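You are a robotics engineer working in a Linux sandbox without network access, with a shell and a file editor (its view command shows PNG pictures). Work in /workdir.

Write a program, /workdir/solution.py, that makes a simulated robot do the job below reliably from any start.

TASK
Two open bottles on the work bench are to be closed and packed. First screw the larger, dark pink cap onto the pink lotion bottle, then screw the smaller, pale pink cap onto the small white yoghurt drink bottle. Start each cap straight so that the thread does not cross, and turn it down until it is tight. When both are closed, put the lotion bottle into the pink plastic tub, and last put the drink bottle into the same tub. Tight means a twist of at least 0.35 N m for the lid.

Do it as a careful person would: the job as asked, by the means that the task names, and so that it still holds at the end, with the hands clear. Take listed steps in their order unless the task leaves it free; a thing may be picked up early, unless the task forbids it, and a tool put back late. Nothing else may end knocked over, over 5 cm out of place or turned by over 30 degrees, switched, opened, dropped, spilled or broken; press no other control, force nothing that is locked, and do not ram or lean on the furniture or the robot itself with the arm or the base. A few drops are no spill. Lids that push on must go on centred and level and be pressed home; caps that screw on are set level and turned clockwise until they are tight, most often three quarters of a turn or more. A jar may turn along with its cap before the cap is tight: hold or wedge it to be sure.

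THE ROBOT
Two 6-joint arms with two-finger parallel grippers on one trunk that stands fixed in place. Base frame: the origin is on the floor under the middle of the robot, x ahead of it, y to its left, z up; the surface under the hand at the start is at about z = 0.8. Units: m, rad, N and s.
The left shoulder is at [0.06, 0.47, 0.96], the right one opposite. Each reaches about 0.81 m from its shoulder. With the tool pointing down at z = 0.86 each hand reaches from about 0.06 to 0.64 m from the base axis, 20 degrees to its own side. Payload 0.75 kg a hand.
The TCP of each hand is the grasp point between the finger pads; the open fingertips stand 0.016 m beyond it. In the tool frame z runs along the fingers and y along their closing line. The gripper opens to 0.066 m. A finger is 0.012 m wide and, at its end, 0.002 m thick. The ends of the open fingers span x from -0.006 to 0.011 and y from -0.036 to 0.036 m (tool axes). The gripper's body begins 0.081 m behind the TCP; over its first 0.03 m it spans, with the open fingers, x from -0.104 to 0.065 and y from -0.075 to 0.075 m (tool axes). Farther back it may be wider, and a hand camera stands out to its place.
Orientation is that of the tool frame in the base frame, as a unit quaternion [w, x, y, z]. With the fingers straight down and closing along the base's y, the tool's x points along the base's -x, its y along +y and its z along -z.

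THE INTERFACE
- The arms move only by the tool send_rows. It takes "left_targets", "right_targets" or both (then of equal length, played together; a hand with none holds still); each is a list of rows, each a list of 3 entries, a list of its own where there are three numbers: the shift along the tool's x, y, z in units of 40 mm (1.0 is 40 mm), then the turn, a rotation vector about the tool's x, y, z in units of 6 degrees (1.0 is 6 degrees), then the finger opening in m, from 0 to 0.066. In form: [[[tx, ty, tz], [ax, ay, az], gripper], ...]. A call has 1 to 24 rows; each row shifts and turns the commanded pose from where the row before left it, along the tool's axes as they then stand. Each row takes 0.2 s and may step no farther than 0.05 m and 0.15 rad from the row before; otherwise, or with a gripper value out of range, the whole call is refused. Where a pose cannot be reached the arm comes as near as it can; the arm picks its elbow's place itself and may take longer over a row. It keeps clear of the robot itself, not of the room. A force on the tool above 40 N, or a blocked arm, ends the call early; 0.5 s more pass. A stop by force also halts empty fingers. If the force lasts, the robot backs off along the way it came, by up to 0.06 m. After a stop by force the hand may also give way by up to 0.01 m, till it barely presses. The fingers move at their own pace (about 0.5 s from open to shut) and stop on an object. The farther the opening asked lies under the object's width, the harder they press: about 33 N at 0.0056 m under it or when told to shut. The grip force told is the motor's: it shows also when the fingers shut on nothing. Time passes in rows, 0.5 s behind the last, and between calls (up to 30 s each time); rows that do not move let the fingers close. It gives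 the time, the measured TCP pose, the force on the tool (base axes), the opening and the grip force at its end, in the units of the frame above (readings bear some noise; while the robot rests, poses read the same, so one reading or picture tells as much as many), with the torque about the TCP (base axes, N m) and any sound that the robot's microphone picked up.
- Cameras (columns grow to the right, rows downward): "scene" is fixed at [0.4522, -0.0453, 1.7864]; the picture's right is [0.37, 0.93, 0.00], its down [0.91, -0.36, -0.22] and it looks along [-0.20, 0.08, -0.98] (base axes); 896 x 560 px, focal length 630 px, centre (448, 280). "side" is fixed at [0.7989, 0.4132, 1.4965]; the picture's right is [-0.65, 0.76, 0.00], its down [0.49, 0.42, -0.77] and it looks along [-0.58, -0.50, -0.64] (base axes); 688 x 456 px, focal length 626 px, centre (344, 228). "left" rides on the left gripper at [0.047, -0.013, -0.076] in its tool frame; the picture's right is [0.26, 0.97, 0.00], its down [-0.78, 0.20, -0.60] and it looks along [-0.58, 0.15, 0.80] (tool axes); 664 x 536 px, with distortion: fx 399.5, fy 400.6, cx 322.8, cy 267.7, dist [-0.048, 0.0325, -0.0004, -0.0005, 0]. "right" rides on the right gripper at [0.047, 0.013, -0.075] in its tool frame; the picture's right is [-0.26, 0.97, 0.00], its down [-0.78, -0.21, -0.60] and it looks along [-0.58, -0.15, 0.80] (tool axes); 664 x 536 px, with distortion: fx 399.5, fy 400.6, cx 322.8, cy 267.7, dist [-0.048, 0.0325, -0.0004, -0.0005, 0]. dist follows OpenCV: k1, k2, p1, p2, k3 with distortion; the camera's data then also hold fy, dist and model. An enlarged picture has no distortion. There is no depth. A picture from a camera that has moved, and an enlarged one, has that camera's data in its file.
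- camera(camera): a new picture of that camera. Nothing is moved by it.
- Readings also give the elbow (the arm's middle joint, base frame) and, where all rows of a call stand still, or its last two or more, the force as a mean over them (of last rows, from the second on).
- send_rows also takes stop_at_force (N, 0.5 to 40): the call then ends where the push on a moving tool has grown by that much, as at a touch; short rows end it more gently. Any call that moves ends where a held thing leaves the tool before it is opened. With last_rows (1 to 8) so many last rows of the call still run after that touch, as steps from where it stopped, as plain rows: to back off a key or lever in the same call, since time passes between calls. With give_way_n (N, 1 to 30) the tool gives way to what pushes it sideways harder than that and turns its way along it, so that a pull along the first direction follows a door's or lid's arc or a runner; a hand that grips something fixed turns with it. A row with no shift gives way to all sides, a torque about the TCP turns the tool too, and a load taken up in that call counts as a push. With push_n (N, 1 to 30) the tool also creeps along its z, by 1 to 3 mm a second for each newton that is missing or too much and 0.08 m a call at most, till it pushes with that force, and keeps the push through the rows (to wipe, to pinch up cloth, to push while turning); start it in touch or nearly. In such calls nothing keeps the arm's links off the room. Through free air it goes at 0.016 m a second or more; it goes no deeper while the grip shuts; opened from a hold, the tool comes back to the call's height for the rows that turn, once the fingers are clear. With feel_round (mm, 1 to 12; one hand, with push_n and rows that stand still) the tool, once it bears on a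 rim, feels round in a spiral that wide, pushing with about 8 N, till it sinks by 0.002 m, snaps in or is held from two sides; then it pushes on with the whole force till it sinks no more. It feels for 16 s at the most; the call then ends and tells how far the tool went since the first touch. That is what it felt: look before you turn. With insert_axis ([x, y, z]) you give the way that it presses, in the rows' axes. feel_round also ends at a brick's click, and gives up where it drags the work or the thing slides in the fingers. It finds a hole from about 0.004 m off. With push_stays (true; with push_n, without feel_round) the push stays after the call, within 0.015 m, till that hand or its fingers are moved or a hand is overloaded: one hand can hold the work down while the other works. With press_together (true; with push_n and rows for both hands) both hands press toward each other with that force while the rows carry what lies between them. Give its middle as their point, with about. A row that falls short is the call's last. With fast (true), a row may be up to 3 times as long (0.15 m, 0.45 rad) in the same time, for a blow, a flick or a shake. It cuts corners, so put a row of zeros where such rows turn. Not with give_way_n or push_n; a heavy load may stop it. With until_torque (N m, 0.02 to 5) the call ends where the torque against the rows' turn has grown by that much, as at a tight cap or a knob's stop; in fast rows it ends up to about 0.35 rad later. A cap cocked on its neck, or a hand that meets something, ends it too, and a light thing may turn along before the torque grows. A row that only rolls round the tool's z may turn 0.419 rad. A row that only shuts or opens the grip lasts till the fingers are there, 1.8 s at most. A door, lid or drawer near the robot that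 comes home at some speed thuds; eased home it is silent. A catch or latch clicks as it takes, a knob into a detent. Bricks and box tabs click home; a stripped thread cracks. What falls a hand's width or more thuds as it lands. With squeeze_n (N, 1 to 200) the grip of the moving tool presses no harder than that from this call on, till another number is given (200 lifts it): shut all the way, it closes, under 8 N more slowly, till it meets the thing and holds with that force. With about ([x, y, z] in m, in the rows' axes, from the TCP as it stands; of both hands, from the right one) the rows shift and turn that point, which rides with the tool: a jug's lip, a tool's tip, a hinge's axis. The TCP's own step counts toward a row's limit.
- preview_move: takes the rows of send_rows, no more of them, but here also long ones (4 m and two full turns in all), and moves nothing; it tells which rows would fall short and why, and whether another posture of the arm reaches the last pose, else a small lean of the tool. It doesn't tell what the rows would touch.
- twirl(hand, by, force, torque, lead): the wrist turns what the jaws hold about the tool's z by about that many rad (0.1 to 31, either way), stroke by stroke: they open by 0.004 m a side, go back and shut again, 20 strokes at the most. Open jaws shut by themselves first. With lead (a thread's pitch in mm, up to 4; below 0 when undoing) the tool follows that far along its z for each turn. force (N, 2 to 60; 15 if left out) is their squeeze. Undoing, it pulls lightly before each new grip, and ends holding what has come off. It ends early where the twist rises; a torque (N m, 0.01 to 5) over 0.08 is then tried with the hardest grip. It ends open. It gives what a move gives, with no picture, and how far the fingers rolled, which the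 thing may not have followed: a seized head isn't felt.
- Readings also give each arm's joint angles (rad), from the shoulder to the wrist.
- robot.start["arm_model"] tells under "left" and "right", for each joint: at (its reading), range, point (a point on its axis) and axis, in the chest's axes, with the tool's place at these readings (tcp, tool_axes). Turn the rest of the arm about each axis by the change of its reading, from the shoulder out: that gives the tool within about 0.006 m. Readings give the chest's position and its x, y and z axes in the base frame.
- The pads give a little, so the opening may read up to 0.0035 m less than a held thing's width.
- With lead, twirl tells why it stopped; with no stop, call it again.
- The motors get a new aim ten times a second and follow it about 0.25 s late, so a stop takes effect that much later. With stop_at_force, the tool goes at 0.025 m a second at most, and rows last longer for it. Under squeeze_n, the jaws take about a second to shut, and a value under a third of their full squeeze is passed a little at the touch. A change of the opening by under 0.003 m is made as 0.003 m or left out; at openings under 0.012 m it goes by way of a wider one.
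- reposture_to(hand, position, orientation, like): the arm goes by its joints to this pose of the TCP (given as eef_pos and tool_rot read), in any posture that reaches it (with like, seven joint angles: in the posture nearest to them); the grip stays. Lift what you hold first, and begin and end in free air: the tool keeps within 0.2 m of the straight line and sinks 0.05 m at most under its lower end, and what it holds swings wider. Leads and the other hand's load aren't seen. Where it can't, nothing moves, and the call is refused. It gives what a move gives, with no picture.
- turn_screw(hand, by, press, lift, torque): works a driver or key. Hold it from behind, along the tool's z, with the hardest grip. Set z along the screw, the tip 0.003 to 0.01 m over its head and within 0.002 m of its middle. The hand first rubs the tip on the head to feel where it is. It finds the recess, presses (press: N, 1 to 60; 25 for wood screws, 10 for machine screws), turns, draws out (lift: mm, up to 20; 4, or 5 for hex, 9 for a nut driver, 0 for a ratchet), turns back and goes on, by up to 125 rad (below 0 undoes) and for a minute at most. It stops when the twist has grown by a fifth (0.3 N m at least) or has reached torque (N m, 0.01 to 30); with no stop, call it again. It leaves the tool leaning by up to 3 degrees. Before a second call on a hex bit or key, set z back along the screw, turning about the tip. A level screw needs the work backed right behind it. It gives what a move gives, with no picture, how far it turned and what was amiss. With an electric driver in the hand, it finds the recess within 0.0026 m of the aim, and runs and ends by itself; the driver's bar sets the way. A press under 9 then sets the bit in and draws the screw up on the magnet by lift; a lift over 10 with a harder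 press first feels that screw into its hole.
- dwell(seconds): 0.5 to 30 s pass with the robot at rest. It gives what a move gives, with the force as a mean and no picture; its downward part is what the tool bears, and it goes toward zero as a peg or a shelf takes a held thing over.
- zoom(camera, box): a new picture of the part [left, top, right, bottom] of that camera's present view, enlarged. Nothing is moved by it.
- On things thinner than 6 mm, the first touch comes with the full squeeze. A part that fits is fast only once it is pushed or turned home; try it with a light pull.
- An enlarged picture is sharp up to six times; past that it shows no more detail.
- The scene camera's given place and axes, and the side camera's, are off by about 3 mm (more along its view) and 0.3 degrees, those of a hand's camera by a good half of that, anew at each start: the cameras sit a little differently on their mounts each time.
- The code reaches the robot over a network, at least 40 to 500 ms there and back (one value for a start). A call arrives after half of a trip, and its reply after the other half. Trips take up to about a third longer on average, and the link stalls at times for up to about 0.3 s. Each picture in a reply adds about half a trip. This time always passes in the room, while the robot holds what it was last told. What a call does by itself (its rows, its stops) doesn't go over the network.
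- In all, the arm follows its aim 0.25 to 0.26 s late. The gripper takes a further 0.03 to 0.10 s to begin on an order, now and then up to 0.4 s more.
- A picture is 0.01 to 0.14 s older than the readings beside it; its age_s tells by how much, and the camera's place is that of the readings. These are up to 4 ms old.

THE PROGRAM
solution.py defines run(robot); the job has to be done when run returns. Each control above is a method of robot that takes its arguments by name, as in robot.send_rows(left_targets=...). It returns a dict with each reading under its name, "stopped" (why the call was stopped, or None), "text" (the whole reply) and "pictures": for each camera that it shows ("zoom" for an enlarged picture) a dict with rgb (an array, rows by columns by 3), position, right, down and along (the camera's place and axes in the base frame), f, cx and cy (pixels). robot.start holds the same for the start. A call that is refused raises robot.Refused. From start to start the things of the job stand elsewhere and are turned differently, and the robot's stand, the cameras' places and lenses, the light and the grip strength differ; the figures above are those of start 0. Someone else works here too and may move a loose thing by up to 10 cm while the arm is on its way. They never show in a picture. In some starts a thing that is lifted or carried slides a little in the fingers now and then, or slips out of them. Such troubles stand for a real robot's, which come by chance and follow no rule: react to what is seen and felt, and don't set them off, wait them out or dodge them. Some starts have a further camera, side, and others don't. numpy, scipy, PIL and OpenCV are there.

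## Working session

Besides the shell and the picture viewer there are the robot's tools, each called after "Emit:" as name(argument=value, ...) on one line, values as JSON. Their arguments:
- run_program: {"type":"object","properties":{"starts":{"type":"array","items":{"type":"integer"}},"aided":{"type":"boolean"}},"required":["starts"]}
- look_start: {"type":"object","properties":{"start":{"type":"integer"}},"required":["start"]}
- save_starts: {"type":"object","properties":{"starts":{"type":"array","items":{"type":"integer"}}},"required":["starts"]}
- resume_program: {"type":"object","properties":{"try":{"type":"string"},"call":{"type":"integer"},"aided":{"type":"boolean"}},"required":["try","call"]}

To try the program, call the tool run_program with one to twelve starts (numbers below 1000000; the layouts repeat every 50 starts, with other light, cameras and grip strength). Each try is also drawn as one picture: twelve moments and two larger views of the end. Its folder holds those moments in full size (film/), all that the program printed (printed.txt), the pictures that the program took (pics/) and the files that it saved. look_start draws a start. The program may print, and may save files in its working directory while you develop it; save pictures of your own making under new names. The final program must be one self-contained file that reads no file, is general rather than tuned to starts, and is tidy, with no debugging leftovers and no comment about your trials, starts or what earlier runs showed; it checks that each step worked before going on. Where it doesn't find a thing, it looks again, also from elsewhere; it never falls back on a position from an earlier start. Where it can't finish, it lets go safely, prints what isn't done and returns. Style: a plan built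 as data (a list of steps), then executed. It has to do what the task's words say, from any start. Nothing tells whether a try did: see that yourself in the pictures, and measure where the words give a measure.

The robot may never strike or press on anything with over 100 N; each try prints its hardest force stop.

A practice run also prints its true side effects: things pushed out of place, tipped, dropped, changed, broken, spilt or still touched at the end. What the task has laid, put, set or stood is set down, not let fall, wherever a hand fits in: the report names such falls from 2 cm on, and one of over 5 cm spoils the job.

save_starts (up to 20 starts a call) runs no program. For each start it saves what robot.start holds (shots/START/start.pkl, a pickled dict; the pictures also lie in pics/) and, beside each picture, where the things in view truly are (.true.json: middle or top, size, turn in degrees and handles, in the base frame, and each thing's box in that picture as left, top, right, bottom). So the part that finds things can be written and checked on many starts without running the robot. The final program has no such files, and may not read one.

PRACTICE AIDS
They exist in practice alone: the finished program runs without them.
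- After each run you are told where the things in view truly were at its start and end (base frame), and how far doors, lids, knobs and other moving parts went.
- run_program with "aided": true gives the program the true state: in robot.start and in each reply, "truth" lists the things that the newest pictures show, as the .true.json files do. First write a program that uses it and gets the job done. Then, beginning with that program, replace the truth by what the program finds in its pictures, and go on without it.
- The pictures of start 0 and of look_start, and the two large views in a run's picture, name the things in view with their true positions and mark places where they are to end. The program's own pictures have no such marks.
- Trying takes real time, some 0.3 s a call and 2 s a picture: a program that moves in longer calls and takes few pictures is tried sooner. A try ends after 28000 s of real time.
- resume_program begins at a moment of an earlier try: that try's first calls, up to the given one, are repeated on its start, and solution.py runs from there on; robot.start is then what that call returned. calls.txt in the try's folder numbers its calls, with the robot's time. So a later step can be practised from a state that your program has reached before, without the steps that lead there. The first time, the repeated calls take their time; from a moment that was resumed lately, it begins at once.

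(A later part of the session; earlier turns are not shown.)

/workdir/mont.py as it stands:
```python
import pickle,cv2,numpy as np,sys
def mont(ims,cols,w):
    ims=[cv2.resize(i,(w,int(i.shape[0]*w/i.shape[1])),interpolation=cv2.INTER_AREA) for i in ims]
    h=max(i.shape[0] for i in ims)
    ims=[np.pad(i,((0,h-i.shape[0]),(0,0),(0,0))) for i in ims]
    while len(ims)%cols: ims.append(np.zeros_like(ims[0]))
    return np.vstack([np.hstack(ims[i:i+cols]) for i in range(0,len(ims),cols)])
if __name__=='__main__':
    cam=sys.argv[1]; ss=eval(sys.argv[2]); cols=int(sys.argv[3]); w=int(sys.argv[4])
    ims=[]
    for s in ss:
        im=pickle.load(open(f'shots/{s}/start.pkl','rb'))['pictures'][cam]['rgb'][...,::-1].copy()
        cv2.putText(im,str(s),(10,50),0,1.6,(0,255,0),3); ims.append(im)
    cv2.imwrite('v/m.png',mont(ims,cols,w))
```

View /workdir/v/m.png

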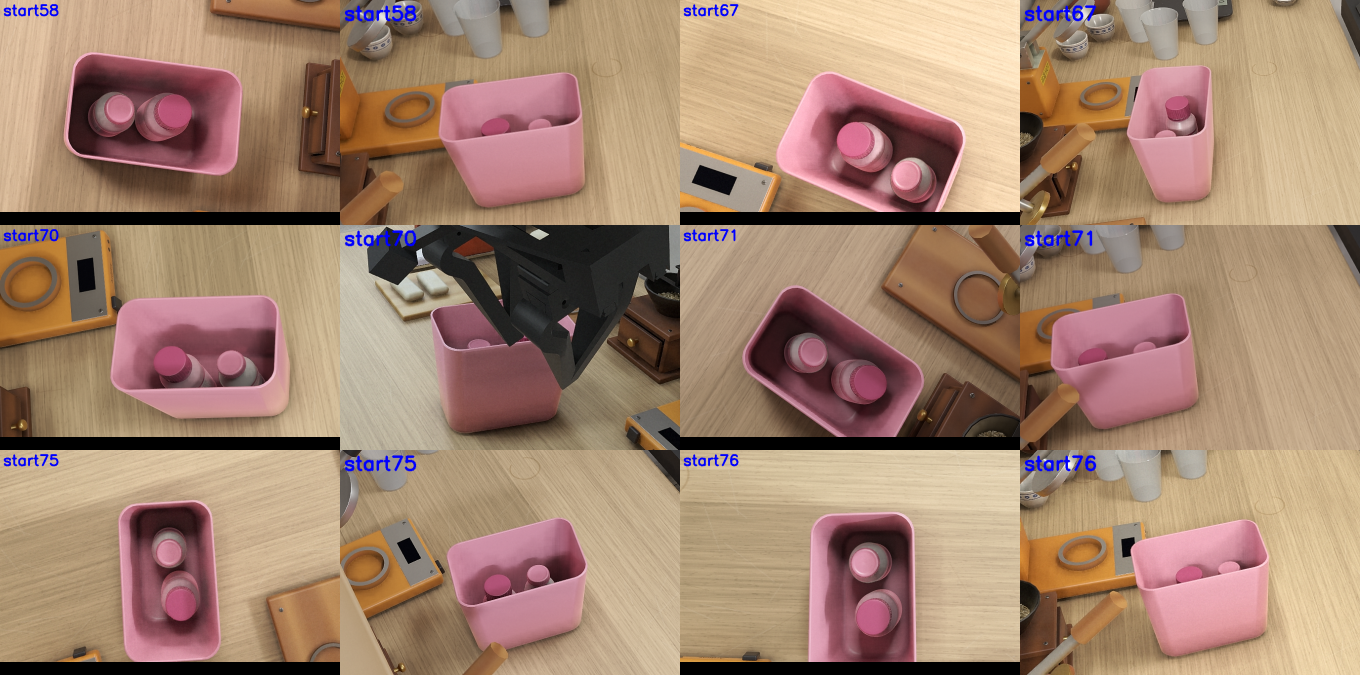

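View /workdir/runs/060_start71/film.png

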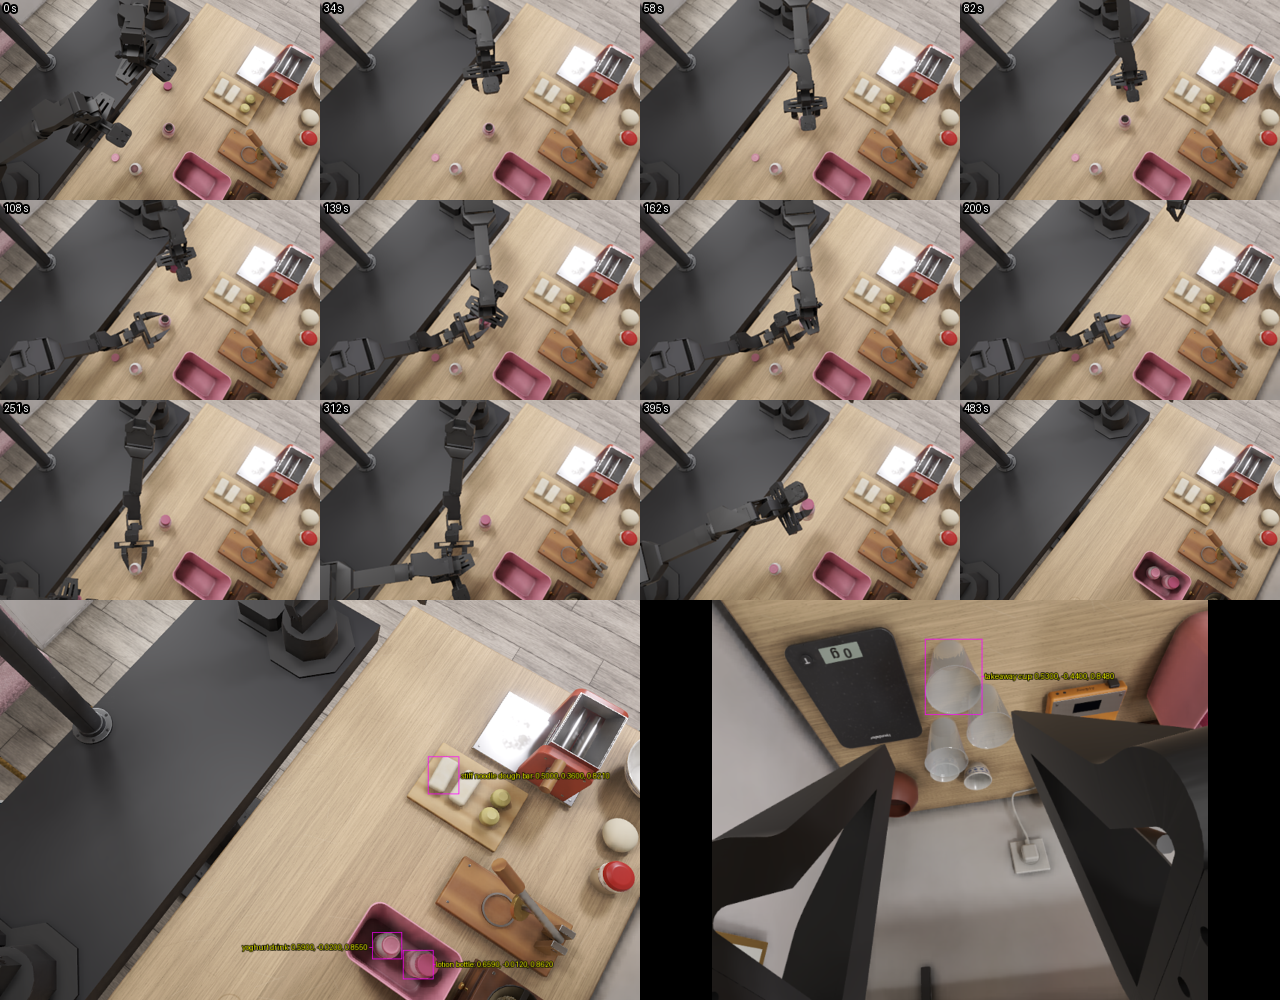

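Emit:
run_program(starts=[77,88,89,90,91,92,93,94,95,96,98,99])

```text
start 77: the program ran to its end; ended at 692 s after 420 calls; force stops 0; side effects: none; picture: runs/061_start77/film.png
truly, at the start (base frame, m): lotion bottle middle [0.418, -0.02, 0.858], turned 53.0 degrees; yoghurt drink middle [0.317, -0.078, 0.851], turned 125.0 degrees; pink strainer tub top [0.596, -0.063, 0.804], turned 77.0 degrees; lid middle [0.3, -0.2, 0.805], turned -90.0 degrees; lid middle [0.3, 0.18, 0.81], turned -90.0 degrees; pink strainer tub middle [0.596, -0.063, 0.876], turned 77.0 degrees; cup sealer lever middle [0.725, -0.25, 1.033], turned to -0.0 degrees (shut 0.0, open 44.0)
truly, at the end (base frame, m): lotion bottle middle [0.6, -0.088, 0.862], turned 59.0 degrees; yoghurt drink middle [0.61, -0.031, 0.855], turned 124.0 degrees; pink strainer tub top [0.596, -0.064, 0.804], turned 77.0 degrees; takeaway cup middle [0.53, -0.49, 0.848], turned -90.0 degrees; stiff noodle dough bar middle [0.5, 0.31, 0.821], turned -86.0 degrees; sauce dish middle [0.32, -0.65, 0.812], turned -90.0 degrees
truly, parts that move: cup sealer lever turns from 0 (shut) to 44 (open) degrees: -0 at the start, -0 to -0 on the way, -0 at the end; noodle press crank turns from 0 (shut) to 360 (open) degrees: 0 at the start, 0 to 0 on the way, 0 at the end; cake press lever turns from 0 (shut) to 44 (open) degrees: -0 at the start, -0 to -0 on the way, -0 at the end; cup sealer power switch turns from -10 (shut) to 10 (open) degrees: -10 at the start, -10 to -10 on the way, -10 at the end; sesame mill drawer slides from 0 (shut) to 74 (open) mm: 0 at the start, 0 to 0 on the way, 0 at the end; sesame mill crank turns from 0 (shut) to 360 (open) degrees: -0 at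 the start, -0 to -0 on the way, -0 at the end
Could not put the drink bottle into the tub: the drink bottle has slipped out of the right hand.
Both bottles are closed and in the tub.

start 88: the program ran to its end; ended at 562 s after 359 calls; force stops 0; side effects: none; picture: runs/061_start88/film.png
truly, at the start (base frame, m): lotion bottle middle [0.398, 0.134, 0.858], turned -109.0 degrees; yoghurt drink middle [0.378, -0.054, 0.851], turned 163.0 degrees; pink strainer tub top [0.575, -0.055, 0.804], turned -166.0 degrees; lid middle [0.3, 0.18, 0.81], turned -90.0 degrees; lid middle [0.3, -0.2, 0.805], turned -90.0 degrees; pink strainer tub middle [0.575, -0.055, 0.876], turned -166.0 degrees; stiff noodle dough bar middle [0.5, 0.31, 0.821], turned -86.0 degrees
truly, at the end (base frame, m): lotion bottle middle [0.548, -0.049, 0.862], turned -146.0 degrees; yoghurt drink middle [0.612, -0.046, 0.855], turned 126.0 degrees; takeaway cup middle [0.53, -0.49, 0.848], turned -90.0 degrees; sauce dish middle [0.32, -0.65, 0.812], turned -90.0 degrees
truly, parts that move: pastry tool drawer slides from 0 (shut) to 328 (open) mm: 0 at the start, 0 to 0 on the way, 0 at the end; cake press lever turns from 0 (shut) to 44 (open) degrees: -0 at the start, -0 to -0 on the way, -0 at the end; cup sealer power switch turns from -10 (shut) to 10 (open) degrees: -10 at the start, -10 to -10 on the way, -10 at the end; noodle press crank turns from 0 (shut) to 360 (open) degrees: 0 at the start, 0 to 0 on the way, 0 at the end; sesame mill drawer slides from 0 (shut) to 74 (open) mm: 0 at the start, 0 to 0 on the way, 0 at the end; cup sealer lever turns from 0 (shut) to 44 (open) degrees: -0 at the start, -0 to -0 on the way, -0 at the end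; sesame mill crank turns from 0 (shut) to 360 (open) degrees: -0 at the start, -0 to -0 on the way, -0 at the end
Both bottles are closed and in the tub.

start 89: the program ran to its end; ended at 857 s after 544 calls; force stops 0; side effects: none; picture: runs/061_start89/film.png
truly, at the start (base frame, m): lotion bottle middle [0.386, -0.012, 0.858], turned 43.0 degrees; yoghurt drink middle [0.31, -0.104, 0.851], turned -46.0 degrees; pink strainer tub top [0.556, -0.172, 0.804], turned -103.0 degrees; lid middle [0.35, -0.25, 0.805], turned -90.0 degrees; pink strainer tub middle [0.556, -0.172, 0.876], turned -103.0 degrees; noodle press crank middle [0.72, 0.414, 0.915], turned to 0.0 degrees (shut 0.0, open 360.0); stiff noodle dough bar middle [0.55, 0.26, 0.821], turned -86.0 degrees; noodle press roller middle [0.755, 0.45, 0.9], turned to -0.0 degrees (shut 0.0, open 360.0); noodle press thickness dial middle [0.74, 0.552, 0.89], turned to 0.0 degrees (shut 0.0, open 100.0); noodle press middle [0.695, 0.45, 0.875], turned -90.0 degrees; stiff noodle dough bar middle [0.605, 0.26, 0.821], turned -91.0 degrees
truly, at the end (base frame, m): lotion bottle middle [0.562, -0.144, 0.862], turned -77.0 degrees; yoghurt drink middle [0.551, -0.207, 0.855], turned -125.0 degrees; lid middle [0.551, -0.207, 0.906], turned 92.0 degrees; takeaway cup middle [0.58, -0.54, 0.848], turned -90.0 degrees
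truly, parts that move: noodle press crank turns from 0 (shut) to 360 (open) degrees: 0 at the start, 0 to 0 on the way, 0 at the end; noodle press roller turns from 0 (shut) to 360 (open) degrees: -0 at the start, -0 to -0 on the way, -0 at the end; noodle press thickness dial turns from 0 (shut) to 100 (open) degrees: 0 at the start, 0 to 0 on the way, 0 at the end; tea spoon drawer slides from 0 (shut) to 328 (open) mm: 0 at the start, 0 to 0 on the way, 0 at the end; pastry tool drawer slides from 0 (shut) to 328 (open) mm: 0 at the start, 0 to 0 on the way, 0 at the end; cake press lever turns from 0 (shut) to 44 (open) degrees: -0 at the start, -0 to -0 on the way, -0 at the end; cup sealer power switch turns from -10 (shut) to 10 (open) degrees: -10 at the start, -10 to -10 on the way, -10 at the end; cup sealer lever turns from 0 (shut) to 44 (open) degrees: -0 at the start, -0 to -0 on the way, -0 at the end
Could not put the lotion bottle into the tub: the lotion bottle has slipped out of the right hand.
Could not stand the fallen lotion bottle up: the lotion bottle has slipped out of the left hand.
Could not stand the fallen lotion bottle up: it found no way there; nothing moved.
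Could not put the lotion bottle into the tub: the lotion bottle has slipped out of the left hand.
Both bottles are closed and in the tub.

start 90: the program ran to its end; ended at 578 s after 346 calls; force stops 0; side effects: none; picture: runs/061_start90/film.png
truly, at the start (base frame, m): lotion bottle middle [0.325, 0.042, 0.858], turned -93.0 degrees; yoghurt drink middle [0.318, -0.093, 0.851], turned 16.0 degrees; pink strainer tub top [0.566, -0.117, 0.804], turned 64.0 degrees; lid middle [0.35, -0.2, 0.805], turned -90.0 degrees; lid middle [0.35, 0.18, 0.81], turned -90.0 degrees; pink strainer tub middle [0.566, -0.117, 0.876], turned 64.0 degrees
truly, at the end (base frame, m): lotion bottle middle [0.585, -0.094, 0.862], turned -107.0 degrees; yoghurt drink middle [0.552, -0.145, 0.855], turned 16.0 degrees; pink strainer tub top [0.566, -0.117, 0.804], turned 64.0 degrees; takeaway cup middle [0.58, -0.49, 0.848], turned -90.0 degrees; sauce dish middle [0.37, -0.65, 0.812], turned -90.0 degrees
truly, parts that move: tea spoon drawer slides from 0 (shut) to 328 (open) mm: 0 at the start, 0 to 0 on the way, 0 at the end; cup sealer power switch turns from -10 (shut) to 10 (open) degrees: -10 at the start, -10 to -10 on the way, -10 at the end; cake press lever turns from 0 (shut) to 44 (open) degrees: -0 at the start, -0 to -0 on the way, -0 at the end; cup sealer lever turns from 0 (shut) to 44 (open) degrees: -0 at the start, -0 to -0 on the way, -0 at the end; sesame mill crank turns from 0 (shut) to 360 (open) degrees: -0 at the start, -0 to -0 on the way, -0 at the end; sesame mill drawer slides from 0 (shut) to 74 (open) mm: 0 at the start, 0 to 0 on the way, 0 at the end
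Both bottles are closed and in the tub.

start 91: the program ran to its end; ended at 529 s after 408 calls; force stops 0; side effects: none; picture: runs/061_start91/film.png
truly, at the start (base frame, m): lotion bottle middle [0.404, 0.104, 0.858], turned 68.0 degrees; yoghurt drink middle [0.421, -0.066, 0.851], turned -179.0 degrees; pink strainer tub top [0.576, -0.007, 0.804], turned 90.0 degrees; lid middle [0.3, -0.15, 0.805], turned -90.0 degrees; lid middle [0.3, 0.23, 0.81], turned -90.0 degrees; pink strainer tub middle [0.576, -0.007, 0.876], turned 90.0 degrees
truly, at the end (base frame, m): lotion bottle middle [0.579, 0.028, 0.862], turned 103.0 degrees; yoghurt drink middle [0.585, -0.035, 0.855], turned 141.0 degrees; pink strainer tub top [0.576, -0.008, 0.804], turned 90.0 degrees; takeaway cup middle [0.53, -0.44, 0.848], turned -90.0 degrees; stiff noodle dough bar middle [0.5, 0.36, 0.821], turned -86.0 degrees
truly, parts that move: pastry tool drawer slides from 0 (shut) to 328 (open) mm: 0 at the start, 0 to 0 on the way, 0 at the end; cake press lever turns from 0 (shut) to 44 (open) degrees: -0 at the start, -0 to -0 on the way, -0 at the end; noodle press crank turns from 0 (shut) to 360 (open) degrees: 0 at the start, 0 to 0 on the way, 0 at the end; cup sealer power switch turns from -10 (shut) to 10 (open) degrees: -10 at the start, -10 to -10 on the way, -10 at the end; cup sealer lever turns from 0 (shut) to 44 (open) degrees: -0 at the start, -0 to -0 on the way, -0 at the end; sesame mill drawer slides from 0 (shut) to 74 (open) mm: 0 at the start, 0 to 0 on the way, 0 at the end; sesame mill crank turns from 0 (shut) to 360 (open) degrees: -0 at the start, -0 to -0 on the way, -0 at the end
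Both bottles are closed and in the tub.

start 92: the program ran to its end; ended at 577 s after 445 calls; force stops 2, the hardest at 40 N; side effects: none; picture: runs/061_start92/film.png
truly, at the start (base frame, m): lotion bottle middle [0.45, -0.039, 0.858], turned -127.0 degrees; yoghurt drink middle [0.31, 0.0, 0.851], turned 158.0 degrees; pink strainer tub top [0.617, -0.049, 0.804], turned 175.0 degrees; lid middle [0.3, -0.2, 0.805], turned -90.0 degrees; lid middle [0.3, 0.18, 0.81], turned -90.0 degrees; pink strainer tub middle [0.617, -0.049, 0.876], turned 175.0 degrees; cup sealer lever middle [0.725, -0.25, 1.033], turned to -0.0 degrees (shut 0.0, open 44.0); stiff noodle dough bar middle [0.5, 0.31, 0.821], turned -86.0 degrees
truly, at the end (base frame, m): lotion bottle middle [0.662, -0.04, 0.862], turned -173.0 degrees; yoghurt drink middle [0.599, -0.029, 0.855], turned 120.0 degrees; takeaway cup middle [0.53, -0.49, 0.848], turned -90.0 degrees; stiff noodle dough bar middle [0.5, 0.31, 0.821], turned -86.0 degrees; sauce dish middle [0.32, -0.65, 0.812], turned -90.0 degrees; noodle press crank middle [0.67, 0.463, 0.915], turned to 0.0 degrees (shut 0.0, open 360.0)
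truly, parts that move: cup sealer lever turns from 0 (shut) to 44 (open) degrees: -0 at the start, -0 to -0 on the way, -0 at the end; noodle press crank turns from 0 (shut) to 360 (open) degrees: 0 at the start, 0 to 0 on the way, 0 at the end; cake press lever turns from 0 (shut) to 44 (open) degrees: -0 at the start, -0 to -0 on the way, -0 at the end; cup sealer power switch turns from -10 (shut) to 10 (open) degrees: -10 at the start, -10 to -10 on the way, -10 at the end; sesame mill drawer slides from 0 (shut) to 74 (open) mm: 0 at the start, 0 to 0 on the way, 0 at the end; sesame mill crank turns from 0 (shut) to 360 (open) degrees: -0 at the start, -0 to -0 on the way, -0 at the end; tea spoon drawer slides from 0 (shut) to 328 (open) mm: 0 at the start, 0 to 0 on the way, 0 at the end
Both bottles are closed and in the tub.

start 93: the program ran to its end; ended at 577 s after 359 calls; force stops 0; side effects: none; picture: runs/061_start93/film.png
truly, at the start (base frame, m): lotion bottle middle [0.346, 0.038, 0.858], turned 144.0 degrees; yoghurt drink middle [0.45, -0.195, 0.851], turned 163.0 degrees; pink strainer tub top [0.534, -0.077, 0.804], turned -9.0 degrees; lid middle [0.3, 0.18, 0.81], turned -90.0 degrees; lid middle [0.3, -0.2, 0.805], turned -90.0 degrees; pink strainer tub middle [0.534, -0.077, 0.876], turned -9.0 degrees; cup sealer lever middle [0.725, -0.25, 1.033], turned to -0.0 degrees (shut 0.0, open 44.0); stiff noodle dough bar middle [0.5, 0.31, 0.821], turned -86.0 degrees
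truly, at the end (base frame, m): lotion bottle middle [0.563, -0.074, 0.862], turned 146.0 degrees; yoghurt drink middle [0.499, -0.072, 0.855], turned -149.0 degrees; pink strainer tub top [0.534, -0.077, 0.804], turned -9.0 degrees; takeaway cup middle [0.53, -0.49, 0.848], turned -90.0 degrees; stiff noodle dough bar middle [0.5, 0.31, 0.821], turned -86.0 degrees; noodle press crank middle [0.67, 0.463, 0.915], turned to 0.0 degrees (shut 0.0, open 360.0)
truly, parts that move: cup sealer lever turns from 0 (shut) to 44 (open) degrees: -0 at the start, -0 to -0 on the way, -0 at the end; noodle press crank turns from 0 (shut) to 360 (open) degrees: 0 at the start, 0 to 0 on the way, 0 at the end; pastry tool drawer slides from 0 (shut) to 328 (open) mm: 0 at the start, 0 to 0 on the way, 0 at the end; tea spoon drawer slides from 0 (shut) to 328 (open) mm: 0 at the start, 0 to 0 on the way, 0 at the end; cake press lever turns from 0 (shut) to 44 (open) degrees: -0 at the start, -0 to -0 on the way, -0 at the end; cup sealer power switch turns from -10 (shut) to 10 (open) degrees: -10 at the start, -10 to -10 on the way, -10 at the end; sesame mill crank turns from 0 (shut) to 360 (open) degrees: -0 at the start, -0 to -0 on the way, -0 at the end; sesame mill drawer slides from 0 (shut) to 74 (open) mm: 0 at the start, 0 to 0 on the way, 0 at the end
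Both bottles are closed and in the tub.

start 94: the program ran to its end; ended at 601 s after 383 calls; force stops 0; side effects: none; picture: runs/061_start94/film.png
truly, at the start (base frame, m): lotion bottle middle [0.411, 0.067, 0.858], turned 81.0 degrees; yoghurt drink middle [0.404, -0.148, 0.851], turned -32.0 degrees; pink strainer tub top [0.61, -0.107, 0.804], turned 26.0 degrees; lid middle [0.3, 0.13, 0.81], turned -90.0 degrees; lid middle [0.3, -0.25, 0.805], turned -90.0 degrees; pink strainer tub middle [0.61, -0.107, 0.876], turned 26.0 degrees; stiff noodle dough bar middle [0.5, 0.26, 0.821], turned -86.0 degrees; cup sealer lever middle [0.725, -0.3, 1.033], turned to -0.0 degrees (shut 0.0, open 44.0)
truly, at the end (base frame, m): lotion bottle middle [0.638, -0.091, 0.862], turned 42.0 degrees; yoghurt drink middle [0.582, -0.119, 0.855], turned -62.0 degrees; pink strainer tub top [0.61, -0.107, 0.804], turned 26.0 degrees; takeaway cup middle [0.53, -0.54, 0.848], turned -90.0 degrees
truly, parts that move: cup sealer lever turns from 0 (shut) to 44 (open) degrees: -0 at the start, -0 to -0 on the way, -0 at the end; noodle press crank turns from 0 (shut) to 360 (open) degrees: 0 at the start, 0 to 0 on the way, 0 at the end; cake press lever turns from 0 (shut) to 44 (open) degrees: -0 at the start, -0 to -0 on the way, -0 at the end; cup sealer power switch turns from -10 (shut) to 10 (open) degrees: -10 at the start, -10 to -10 on the way, -10 at the end; sesame mill drawer slides from 0 (shut) to 74 (open) mm: 0 at the start, 0 to 0 on the way, 0 at the end; sesame mill crank turns from 0 (shut) to 360 (open) degrees: -0 at the start, -0 to -0 on the way, -0 at the end
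Both bottles are closed and in the tub.

start 95: the program ran to its end; ended at 576 s after 414 calls; force stops 0; side effects: none; picture: runs/061_start95/film.png
truly, at the start (base frame, m): lotion bottle middle [0.405, 0.173, 0.858], turned -135.0 degrees; yoghurt drink middle [0.387, -0.034, 0.851], turned -100.0 degrees; pink strainer tub top [0.568, -0.031, 0.804], turned 10.0 degrees; lid middle [0.3, 0.18, 0.81], turned -90.0 degrees; lid middle [0.3, -0.2, 0.805], turned -90.0 degrees; stiff noodle dough bar middle [0.5, 0.31, 0.821], turned -86.0 degrees; pink strainer tub middle [0.568, -0.031, 0.876], turned 10.0 degrees; stiff noodle dough bar middle [0.555, 0.31, 0.821], turned -91.0 degrees; pastry board middle [0.57, 0.305, 0.806], turned -90.0 degrees
truly, at the end (base frame, m): lotion bottle middle [0.541, -0.028, 0.862], turned -176.0 degrees; yoghurt drink middle [0.602, -0.024, 0.855], turned -166.0 degrees; pink strainer tub top [0.568, -0.032, 0.804], turned 10.0 degrees; takeaway cup middle [0.53, -0.49, 0.848], turned -90.0 degrees; sauce dish middle [0.32, -0.65, 0.812], turned -90.0 degrees
truly, parts that move: cake press lever turns from 0 (shut) to 44 (open) degrees: -0 at the start, -0 to -0 on the way, -0 at the end; cup sealer power switch turns from -10 (shut) to 10 (open) degrees: -10 at the start, -10 to -10 on the way, -10 at the end; noodle press crank turns from 0 (shut) to 360 (open) degrees: 0 at the start, 0 to 0 on the way, 0 at the end; sesame mill drawer slides from 0 (shut) to 74 (open) mm: 0 at the start, 0 to 0 on the way, 0 at the end; cup sealer lever turns from 0 (shut) to 44 (open) degrees: -0 at the start, -0 to -0 on the way, -0 at the end; sesame mill crank turns from 0 (shut) to 360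 (open) degrees: -0 at the start, -0 to -0 on the way, -0 at the end
Both bottles are closed and in the tub.

start 96: the program ran to its end; ended at 557 s after 402 calls; force stops 0; side effects: none; picture: runs/061_start96/film.png
truly, at the start (base frame, m): lotion bottle middle [0.359, 0.171, 0.858], turned 89.0 degrees; yoghurt drink middle [0.404, -0.102, 0.851], turned 170.0 degrees; pink strainer tub top [0.561, -0.027, 0.804], turned 172.0 degrees; lid middle [0.3, 0.18, 0.81], turned -90.0 degrees; lid middle [0.3, -0.2, 0.805], turned -90.0 degrees; pink strainer tub middle [0.561, -0.027, 0.876], turned 172.0 degrees; stiff noodle dough bar middle [0.5, 0.31, 0.821], turned -86.0 degrees
truly, at the end (base frame, m): lotion bottle middle [0.596, -0.019, 0.862], turned 72.0 degrees; yoghurt drink middle [0.538, -0.012, 0.855], turned -171.0 degrees; takeaway cup middle [0.53, -0.49, 0.848], turned -90.0 degrees
truly, parts that move: noodle press crank turns from 0 (shut) to 360 (open) degrees: 0 at the start, 0 to 0 on the way, 0 at the end; pastry tool drawer slides from 0 (shut) to 328 (open) mm: 0 at the start, 0 to 0 on the way, 0 at the end; cake press lever turns from 0 (shut) to 44 (open) degrees: -0 at the start, -0 to -0 on the way, -0 at the end; noodle press roller turns from 0 (shut) to 360 (open) degrees: -0 at the start, -0 to -0 on the way, -0 at the end; cup sealer power switch turns from -10 (shut) to 10 (open) degrees: -10 at the start, -10 to -10 on the way, -10 at the end; cup sealer lever turns from 0 (shut) to 44 (open) degrees: -0 at the start, -0 to -0 on the way, -0 at the end; sesame mill drawer slides from 0 (shut) to 74 (open) mm: 0 at the start, 0 to 0 on the way, 0 at the end; sesame mill crank turns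 from 0 (shut) to 360 (open) degrees: -0 at the start, -0 to -0 on the way, -0 at the end
Both bottles are closed and in the tub.

start 98: the program ran to its end; ended at 516 s after 364 calls; force stops 0; side effects: none; picture: runs/061_start98/film.png
truly, at the start (base frame, m): lotion bottle middle [0.368, 0.16, 0.858], turned -171.0 degrees; yoghurt drink middle [0.353, -0.109, 0.851], turned 109.0 degrees; pink strainer tub top [0.5, -0.048, 0.804], turned -121.0 degrees; lid middle [0.3, 0.18, 0.81], turned -90.0 degrees; lid middle [0.3, -0.2, 0.805], turned -90.0 degrees; pink strainer tub middle [0.5, -0.048, 0.876], turned -121.0 degrees; stiff noodle dough bar middle [0.5, 0.31, 0.821], turned -86.0 degrees
truly, at the end (base frame, m): lotion bottle middle [0.525, -0.029, 0.862], turned -173.0 degrees; yoghurt drink middle [0.484, -0.074, 0.855], turned 107.0 degrees; pink strainer tub top [0.5, -0.048, 0.804], turned -121.0 degrees; takeaway cup middle [0.53, -0.49, 0.848], turned -90.0 degrees; stiff noodle dough bar middle [0.5, 0.31, 0.821], turned -86.0 degrees; sauce dish middle [0.32, -0.65, 0.812], turned -90.0 degrees
truly, parts that move: noodle press crank turns from 0 (shut) to 360 (open) degrees: 0 at the start, 0 to 0 on the way, 0 at the end; cake press lever turns from 0 (shut) to 44 (open) degrees: -0 at the start, -0 to -0 on the way, -0 at the end; noodle press roller turns from 0 (shut) to 360 (open) degrees: -0 at the start, -0 to -0 on the way, -0 at the end; cup sealer power switch turns from -10 (shut) to 10 (open) degrees: -10 at the start, -10 to -10 on the way, -10 at the end; cup sealer lever turns from 0 (shut) to 44 (open) degrees: -0 at the start, -0 to -0 on the way, -0 at the end; kitchen scale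 tare button slides from 0 (shut) to 2 (open) mm: -0 at the start, -0 to -0 on the way, -0 at the end; sesame mill crank turns from 0 (shut) to 360 (open) degrees: -0 at the start, -0 to -0 on the way, -0 at the end; sesame mill drawer slides from 0 (shut) to 74 (open) mm: 0 at the start, 0 to 0 on the way, 0 at the end
Both bottles are closed and in the tub.

start 99: the program ran to its end; ended at 527 s after 389 calls; force stops 0; side effects: none; picture: runs/061_start99/film.png
truly, at the start (base frame, m): lotion bottle middle [0.424, 0.166, 0.858], turned -61.0 degrees; yoghurt drink middle [0.358, -0.035, 0.851], turned 101.0 degrees; pink strainer tub top [0.552, -0.014, 0.804], turned -21.0 degrees; lid middle [0.3, 0.23, 0.81], turned -90.0 degrees; sauce dish middle [0.32, -0.6, 0.812], turned -90.0 degrees; takeaway cup middle [0.53, -0.44, 0.848], turned -90.0 degrees; pink strainer tub middle [0.552, -0.014, 0.876], turned -21.0 degrees; stiff noodle dough bar middle [0.5, 0.36, 0.821], turned -86.0 degrees; kitchen scale tare button middle [0.484, -0.655, 0.819], slid to -0.0 (shut 0.0, open 0.002); stiff noodle dough bar middle [0.555, 0.36, 0.821], turned -91.0 degrees; cake press lever middle [0.726, 0.17, 0.977], turned to -0.0 degrees (shut 0.0, open 44.0)
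truly, at the end (base frame, m): lotion bottle middle [0.588, -0.016, 0.862], turned -64.0 degrees; yoghurt drink middle [0.538, 0.011, 0.855], turned 113.0 degrees; takeaway cup middle [0.53, -0.44, 0.848], turned -90.0 degrees; sauce dish middle [0.32, -0.6, 0.812], turned -90.0 degrees; stiff noodle dough bar middle [0.5, 0.36, 0.821], turned -86.0 degrees
truly, parts that move: kitchen scale tare button slides from 0 (shut) to 2 (open) mm: -0 at the start, -0 to -0 on the way, -0 at the end; cake press lever turns from 0 (shut) to 44 (open) degrees: -0 at the start, -0 to -0 on the way, -0 at the end; noodle press crank turns from 0 (shut) to 360 (open) degrees: 0 at the start, 0 to 0 on the way, 0 at the end; noodle press roller turns from 0 (shut) to 360 (open) degrees: -0 at the start, -0 to -0 on the way, -0 at the end; cup sealer power switch turns from -10 (shut) to 10 (open) degrees: -10 at the start, -10 to -10 on the way, -10 at the end; sesame mill drawer slides from 0 (shut) to 74 (open) mm: 0 at the start, 0 to 0 on the way, 0 at the end; cup sealer lever turns from 0 (shut) to 44 (open) degrees: -0 at the start, -0 to -0 on the way, -0 at the end; sesame mill crank turns from 0 (shut) to 360 (open) degrees: -0 at the start, -0 to -0 on the way, -0 at the end
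Could not put the lotion bottle into the tub: the lotion bottle has slipped out of the right hand.
Both bottles are closed and in the tub.
```

```bash
cd /workdir; cat > ends.py <<'E'
"last scene zoom of each try"
import sys,glob,cv2,json,numpy as np
from mont import mont
ims=[]
for d in sorted(glob.glob(f'runs/{sys.argv[1]}*')):
    z=sorted(glob.glob(d+'/pics/*_zoom.png'),key=lambda p:int(p.split('/')[-1].split('_')[0]))
    two=len(glob.glob(d+'/pics/*side.png'))>0
    im=cv2.imread(z[-2 if two else -1]); cv2.putText(im,d.split('_')[-1],(8,40),0,1.3,(255,0,0),3); ims.append(im)
cv2.imwrite('v/m.png',mont(ims,int(sys.argv[2]),int(sys.argv[3])))
E
python3 ends.py 061 4 340; awk '$1>270' runs/061_start89/calls.txt | awk '{printf "%s:%s:%s ", $1,int($2),substr($4,1,4)}'; echo; ls runs/061_start89/film; grep -v "send_rows$\|camera$\|zoom$" runs/061_start92/calls.txt | head
```

```text
271:359:send 272:360:send 273:361:send 274:362:send 275:363:send 276:364:send 277:365:send 278:367:send 279:372:send 280:377:send 281:378:send 282:379:send 283:380:send 284:382:send 285:384:send 286:387:repo 287:393:send 288:394:came 289:395:send 290:397:send 291:398:came 292:400:send 293:400:came 294:401:send 295:402:send 296:402:came 297:404:send 298:405:send 299:407:send 300:409:send 301:409:came 302:413:send 303:414:send 304:415:send 305:415:came 306:416:send 307:418:send 308:419:send 309:420:send 310:421:send 311:422:send 312:423:send 313:423:send 314:424:send 315:425:send 316:427:send 317:429:send 318:429:came 319:434:send 320:439:send 321:439:came 322:440:send 323:442:send 324:443:came 325:444:send 326:445:send 327:446:send 328:446:came 329:448:send 330:449:send 331:450:send 332:450:came 333:451:send 334:452:send 335:455:send 336:456:send 337:456:came 338:459:send 339:460:send 340:461:send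 341:462:send 342:463:send 343:464:send 344:469:send 345:470:send 346:470:send 347:471:zoom 348:495:send 349:496:send 350:497:send 351:503:send 352:507:send 353:507:came 354:509:send 355:510:send 356:510:came 357:513:send 358:513:send 359:514:came 360:515:send 361:516:send 362:519:send 363:520:send 364:521:send 365:522:send 366:523:send 367:524:send 368:530:send 369:535:send 370:536:send 371:536:send 372:537:zoom 373:561:send 374:562:send 375:563:send 376:569:send 377:573:send 378:573:came 379:576:send 380:576:came 381:578:send 382:578:came 383:579:send 384:581:send 385:584:send 386:584:came 387:590:send 388:595:send 389:596:send 390:597:send 391:598:send 392:599:send 393:600:send 394:601:send 395:601:zoom 396:602:send 397:603:send 398:607:repo 399:607:came 400:609:send 401:609:came 402:611:send 403:612:send 404:612:came 405:613:send 406:615:send 407:616:send 408:617:send 409:618:send 410:619:send 411:620:send 412:620:send 413:622:send 414:623:send 415:625:send 416:625:came 417:628:send 418:631:repo 419:637:send 420:637:came 421:638:send 422:640:send 423:640:came 424:642:send 425:643:send 426:644:send 427:644:came 428:646:send 429:647:send 430:647:came 431:648:send 432:650:send 433:652:send 434:653:send 435:653:came 436:657:send 437:658:send 438:658:send 439:659:send 440:660:send 441:662:send 442:666:send 443:667:send 444:667:send 445:668:zoom 446:690:zoom 447:715:send 448:716:send 449:722:send 450:722:came 451:723:send 452:726:send 453:726:came 454:728:send 455:728:came 456:730:send 457:730:came 458:731:send 459:733:send 460:735:send 461:735:came 462:739:send 463:740:send 464:740:came 465:742:send 466:743:send 467:744:send 468:745:send 469:746:send 470:747:send 471:748:send 472:750:send 473:752:send 474:752:came 475:757:send 476:761:send 477:762:came 478:763:send 479:765:send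 480:765:came 481:767:send 482:768:came 483:769:send 484:770:send 485:770:came 486:772:send 487:773:send 488:775:send 489:777:send 490:777:came 491:780:send 492:784:send 493:785:send 494:785:came 495:786:zoom 496:786:zoom 497:789:send 498:789:came 499:792:send 500:792:came 501:795:send 502:795:came 503:797:send 504:798:send 505:799:send 506:801:send 507:803:send 508:807:send 509:807:zoom 510:808:zoom 511:812:send 512:812:came 513:814:send 514:816:send 515:816:came 516:818:send 517:818:came 518:820:send 519:820:came 520:821:send 521:823:send 522:825:send 523:825:came 524:827:send 525:832:send 526:833:send 527:833:came 528:834:zoom 529:834:zoom 530:837:send 531:838:came 532:841:send 533:841:came 534:843:send 535:843:came 536:845:send 537:846:send 538:847:send 539:849:send 540:851:send 541:855:send 542:856:zoom 543:856:zoom 
00_0s.png
01_47s.png
02_73s.png
03_112s.png
04_156s.png
05_192s.png
06_268s.png
07_332s.png
08_463s.png
09_662s.png
10_757s.png
11_857s.png
66 118.5 s reposture_to
185 247.0 s reposture_to
247 326.0 s reposture_to
360 449.7 s reposture_to
```

View /workdir/v/m.png

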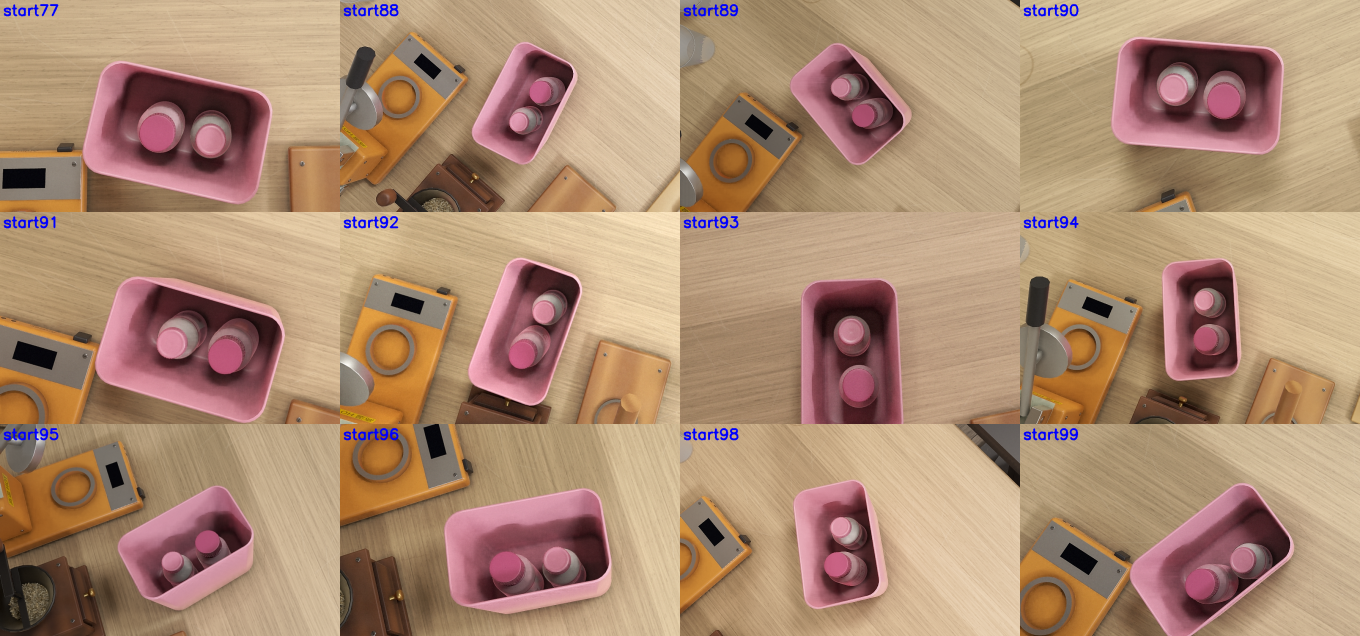

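```bash
cd /workdir; python3 - <<'E'
import glob,numpy as np
rows=[]
for f in sorted(glob.glob('runs/05[1-9]*/log.txt')):
    cur=None; out={}
    for l in open(f):
        if l.startswith('=== screw'): cur=l.split()[3]; out[cur]=[]
        if l.startswith('  WIND') and cur:
            v=np.array([[float(x) for x in p.split('/')] for p in l.split()[1:]])
            if len(v)>1:
                m=(v[1:,0]+v[:-1,0])/2; out[cur].append(f'{m[-4:].max():.0f}({np.abs(v[-4:,1]).max():.0f},n{len(v)})')
    if out: print(f.split('/')[1],' | '.join(k+' '+' '.join(v) for k,v in out.items()))
E
grep WIND runs/059_start37/log.txt | cut -c1-300
```

```text
053_start18 large 62(49,n21) 65(52,n3) | small 60(44,n23) 63(44,n2)
053_start19 large 59(48,n24) 60(47,n2) | small 60(51,n28) 62(55,n2)
053_start22 large 64(46,n24) 68(57,n3) | small 52(44,n30) 61(58,n7)
053_start23 large 62(43,n29) 68(61,n3) | small 60(49,n23) 62(49,n2)
053_start24 large 58(43,n22) 70(58,n3)
053_start30 large 64(62,n24) 66(60,n2) | small 65(48,n20) 62(52,n2)
054_start24 large 62(40,n25) 58(41,n2) | small 60(36,n27) 62(40,n2)
054_start28 large 59(50,n24) 58(52,n2) | small 60(45,n21) 59(43,n2)
054_start29 large 58(46,n27) 70(52,n2) | small 47(31,n30) 60(31,n6)
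054_start31 large 64(44,n27) 69(59,n2) | small 48(41,n25) 58(36,n2)
054_start32 large 62(36,n24) 62(39,n2) | small 41(27,n30) 62(31,n2) 60(42,n10)
054_start33 large 62(34,n23) 66(37,n3) | small 64(45,n23) 67(41,n2)
054_start34 large 66(54,n24) 82(79,n2) | small 59(51,n22) 62(32,n2)
054_start35 large 58(48,n26) 58(41,n2) | small 55(41,n30) 62(50,n7)
059_start36 large 58(39,n22) 60(40,n3) | small 61(43,n25) 66(43,n2)
059_start37 large 58(53,n26) 58(44,n2) | small 55(44,n30) 63(48,n3)
  WIND 8/-35 5/-29 5/-20 8/-27 6/-20 8/-29 7/-17 6/-19 10/-28 4/-18 11/-15 5/-15 8/-7 9/-7 4/-7 5/-3 8/-6 22/-17 24/-18 32/-18 34/-20 40/-26 51/-35 51/-36 58/-44 59/-53
  WIND 59/-39 58/-44
  WIND 6/1 3/2 5/5 7/7 6/2 5/3 7/0 8/-3 3/-5 6/-11 1/-15 5/-10 3/-11 0/-15 1/-4 1/-8 7/-1 21/-7 26/-20 39/-24 34/-31 44/-34 52/-31 37/-40 37/-27 46/-31 47/-44 56/-34 50/-43 60/-39
  WIND 55/-38 60/-44 66/-48
```

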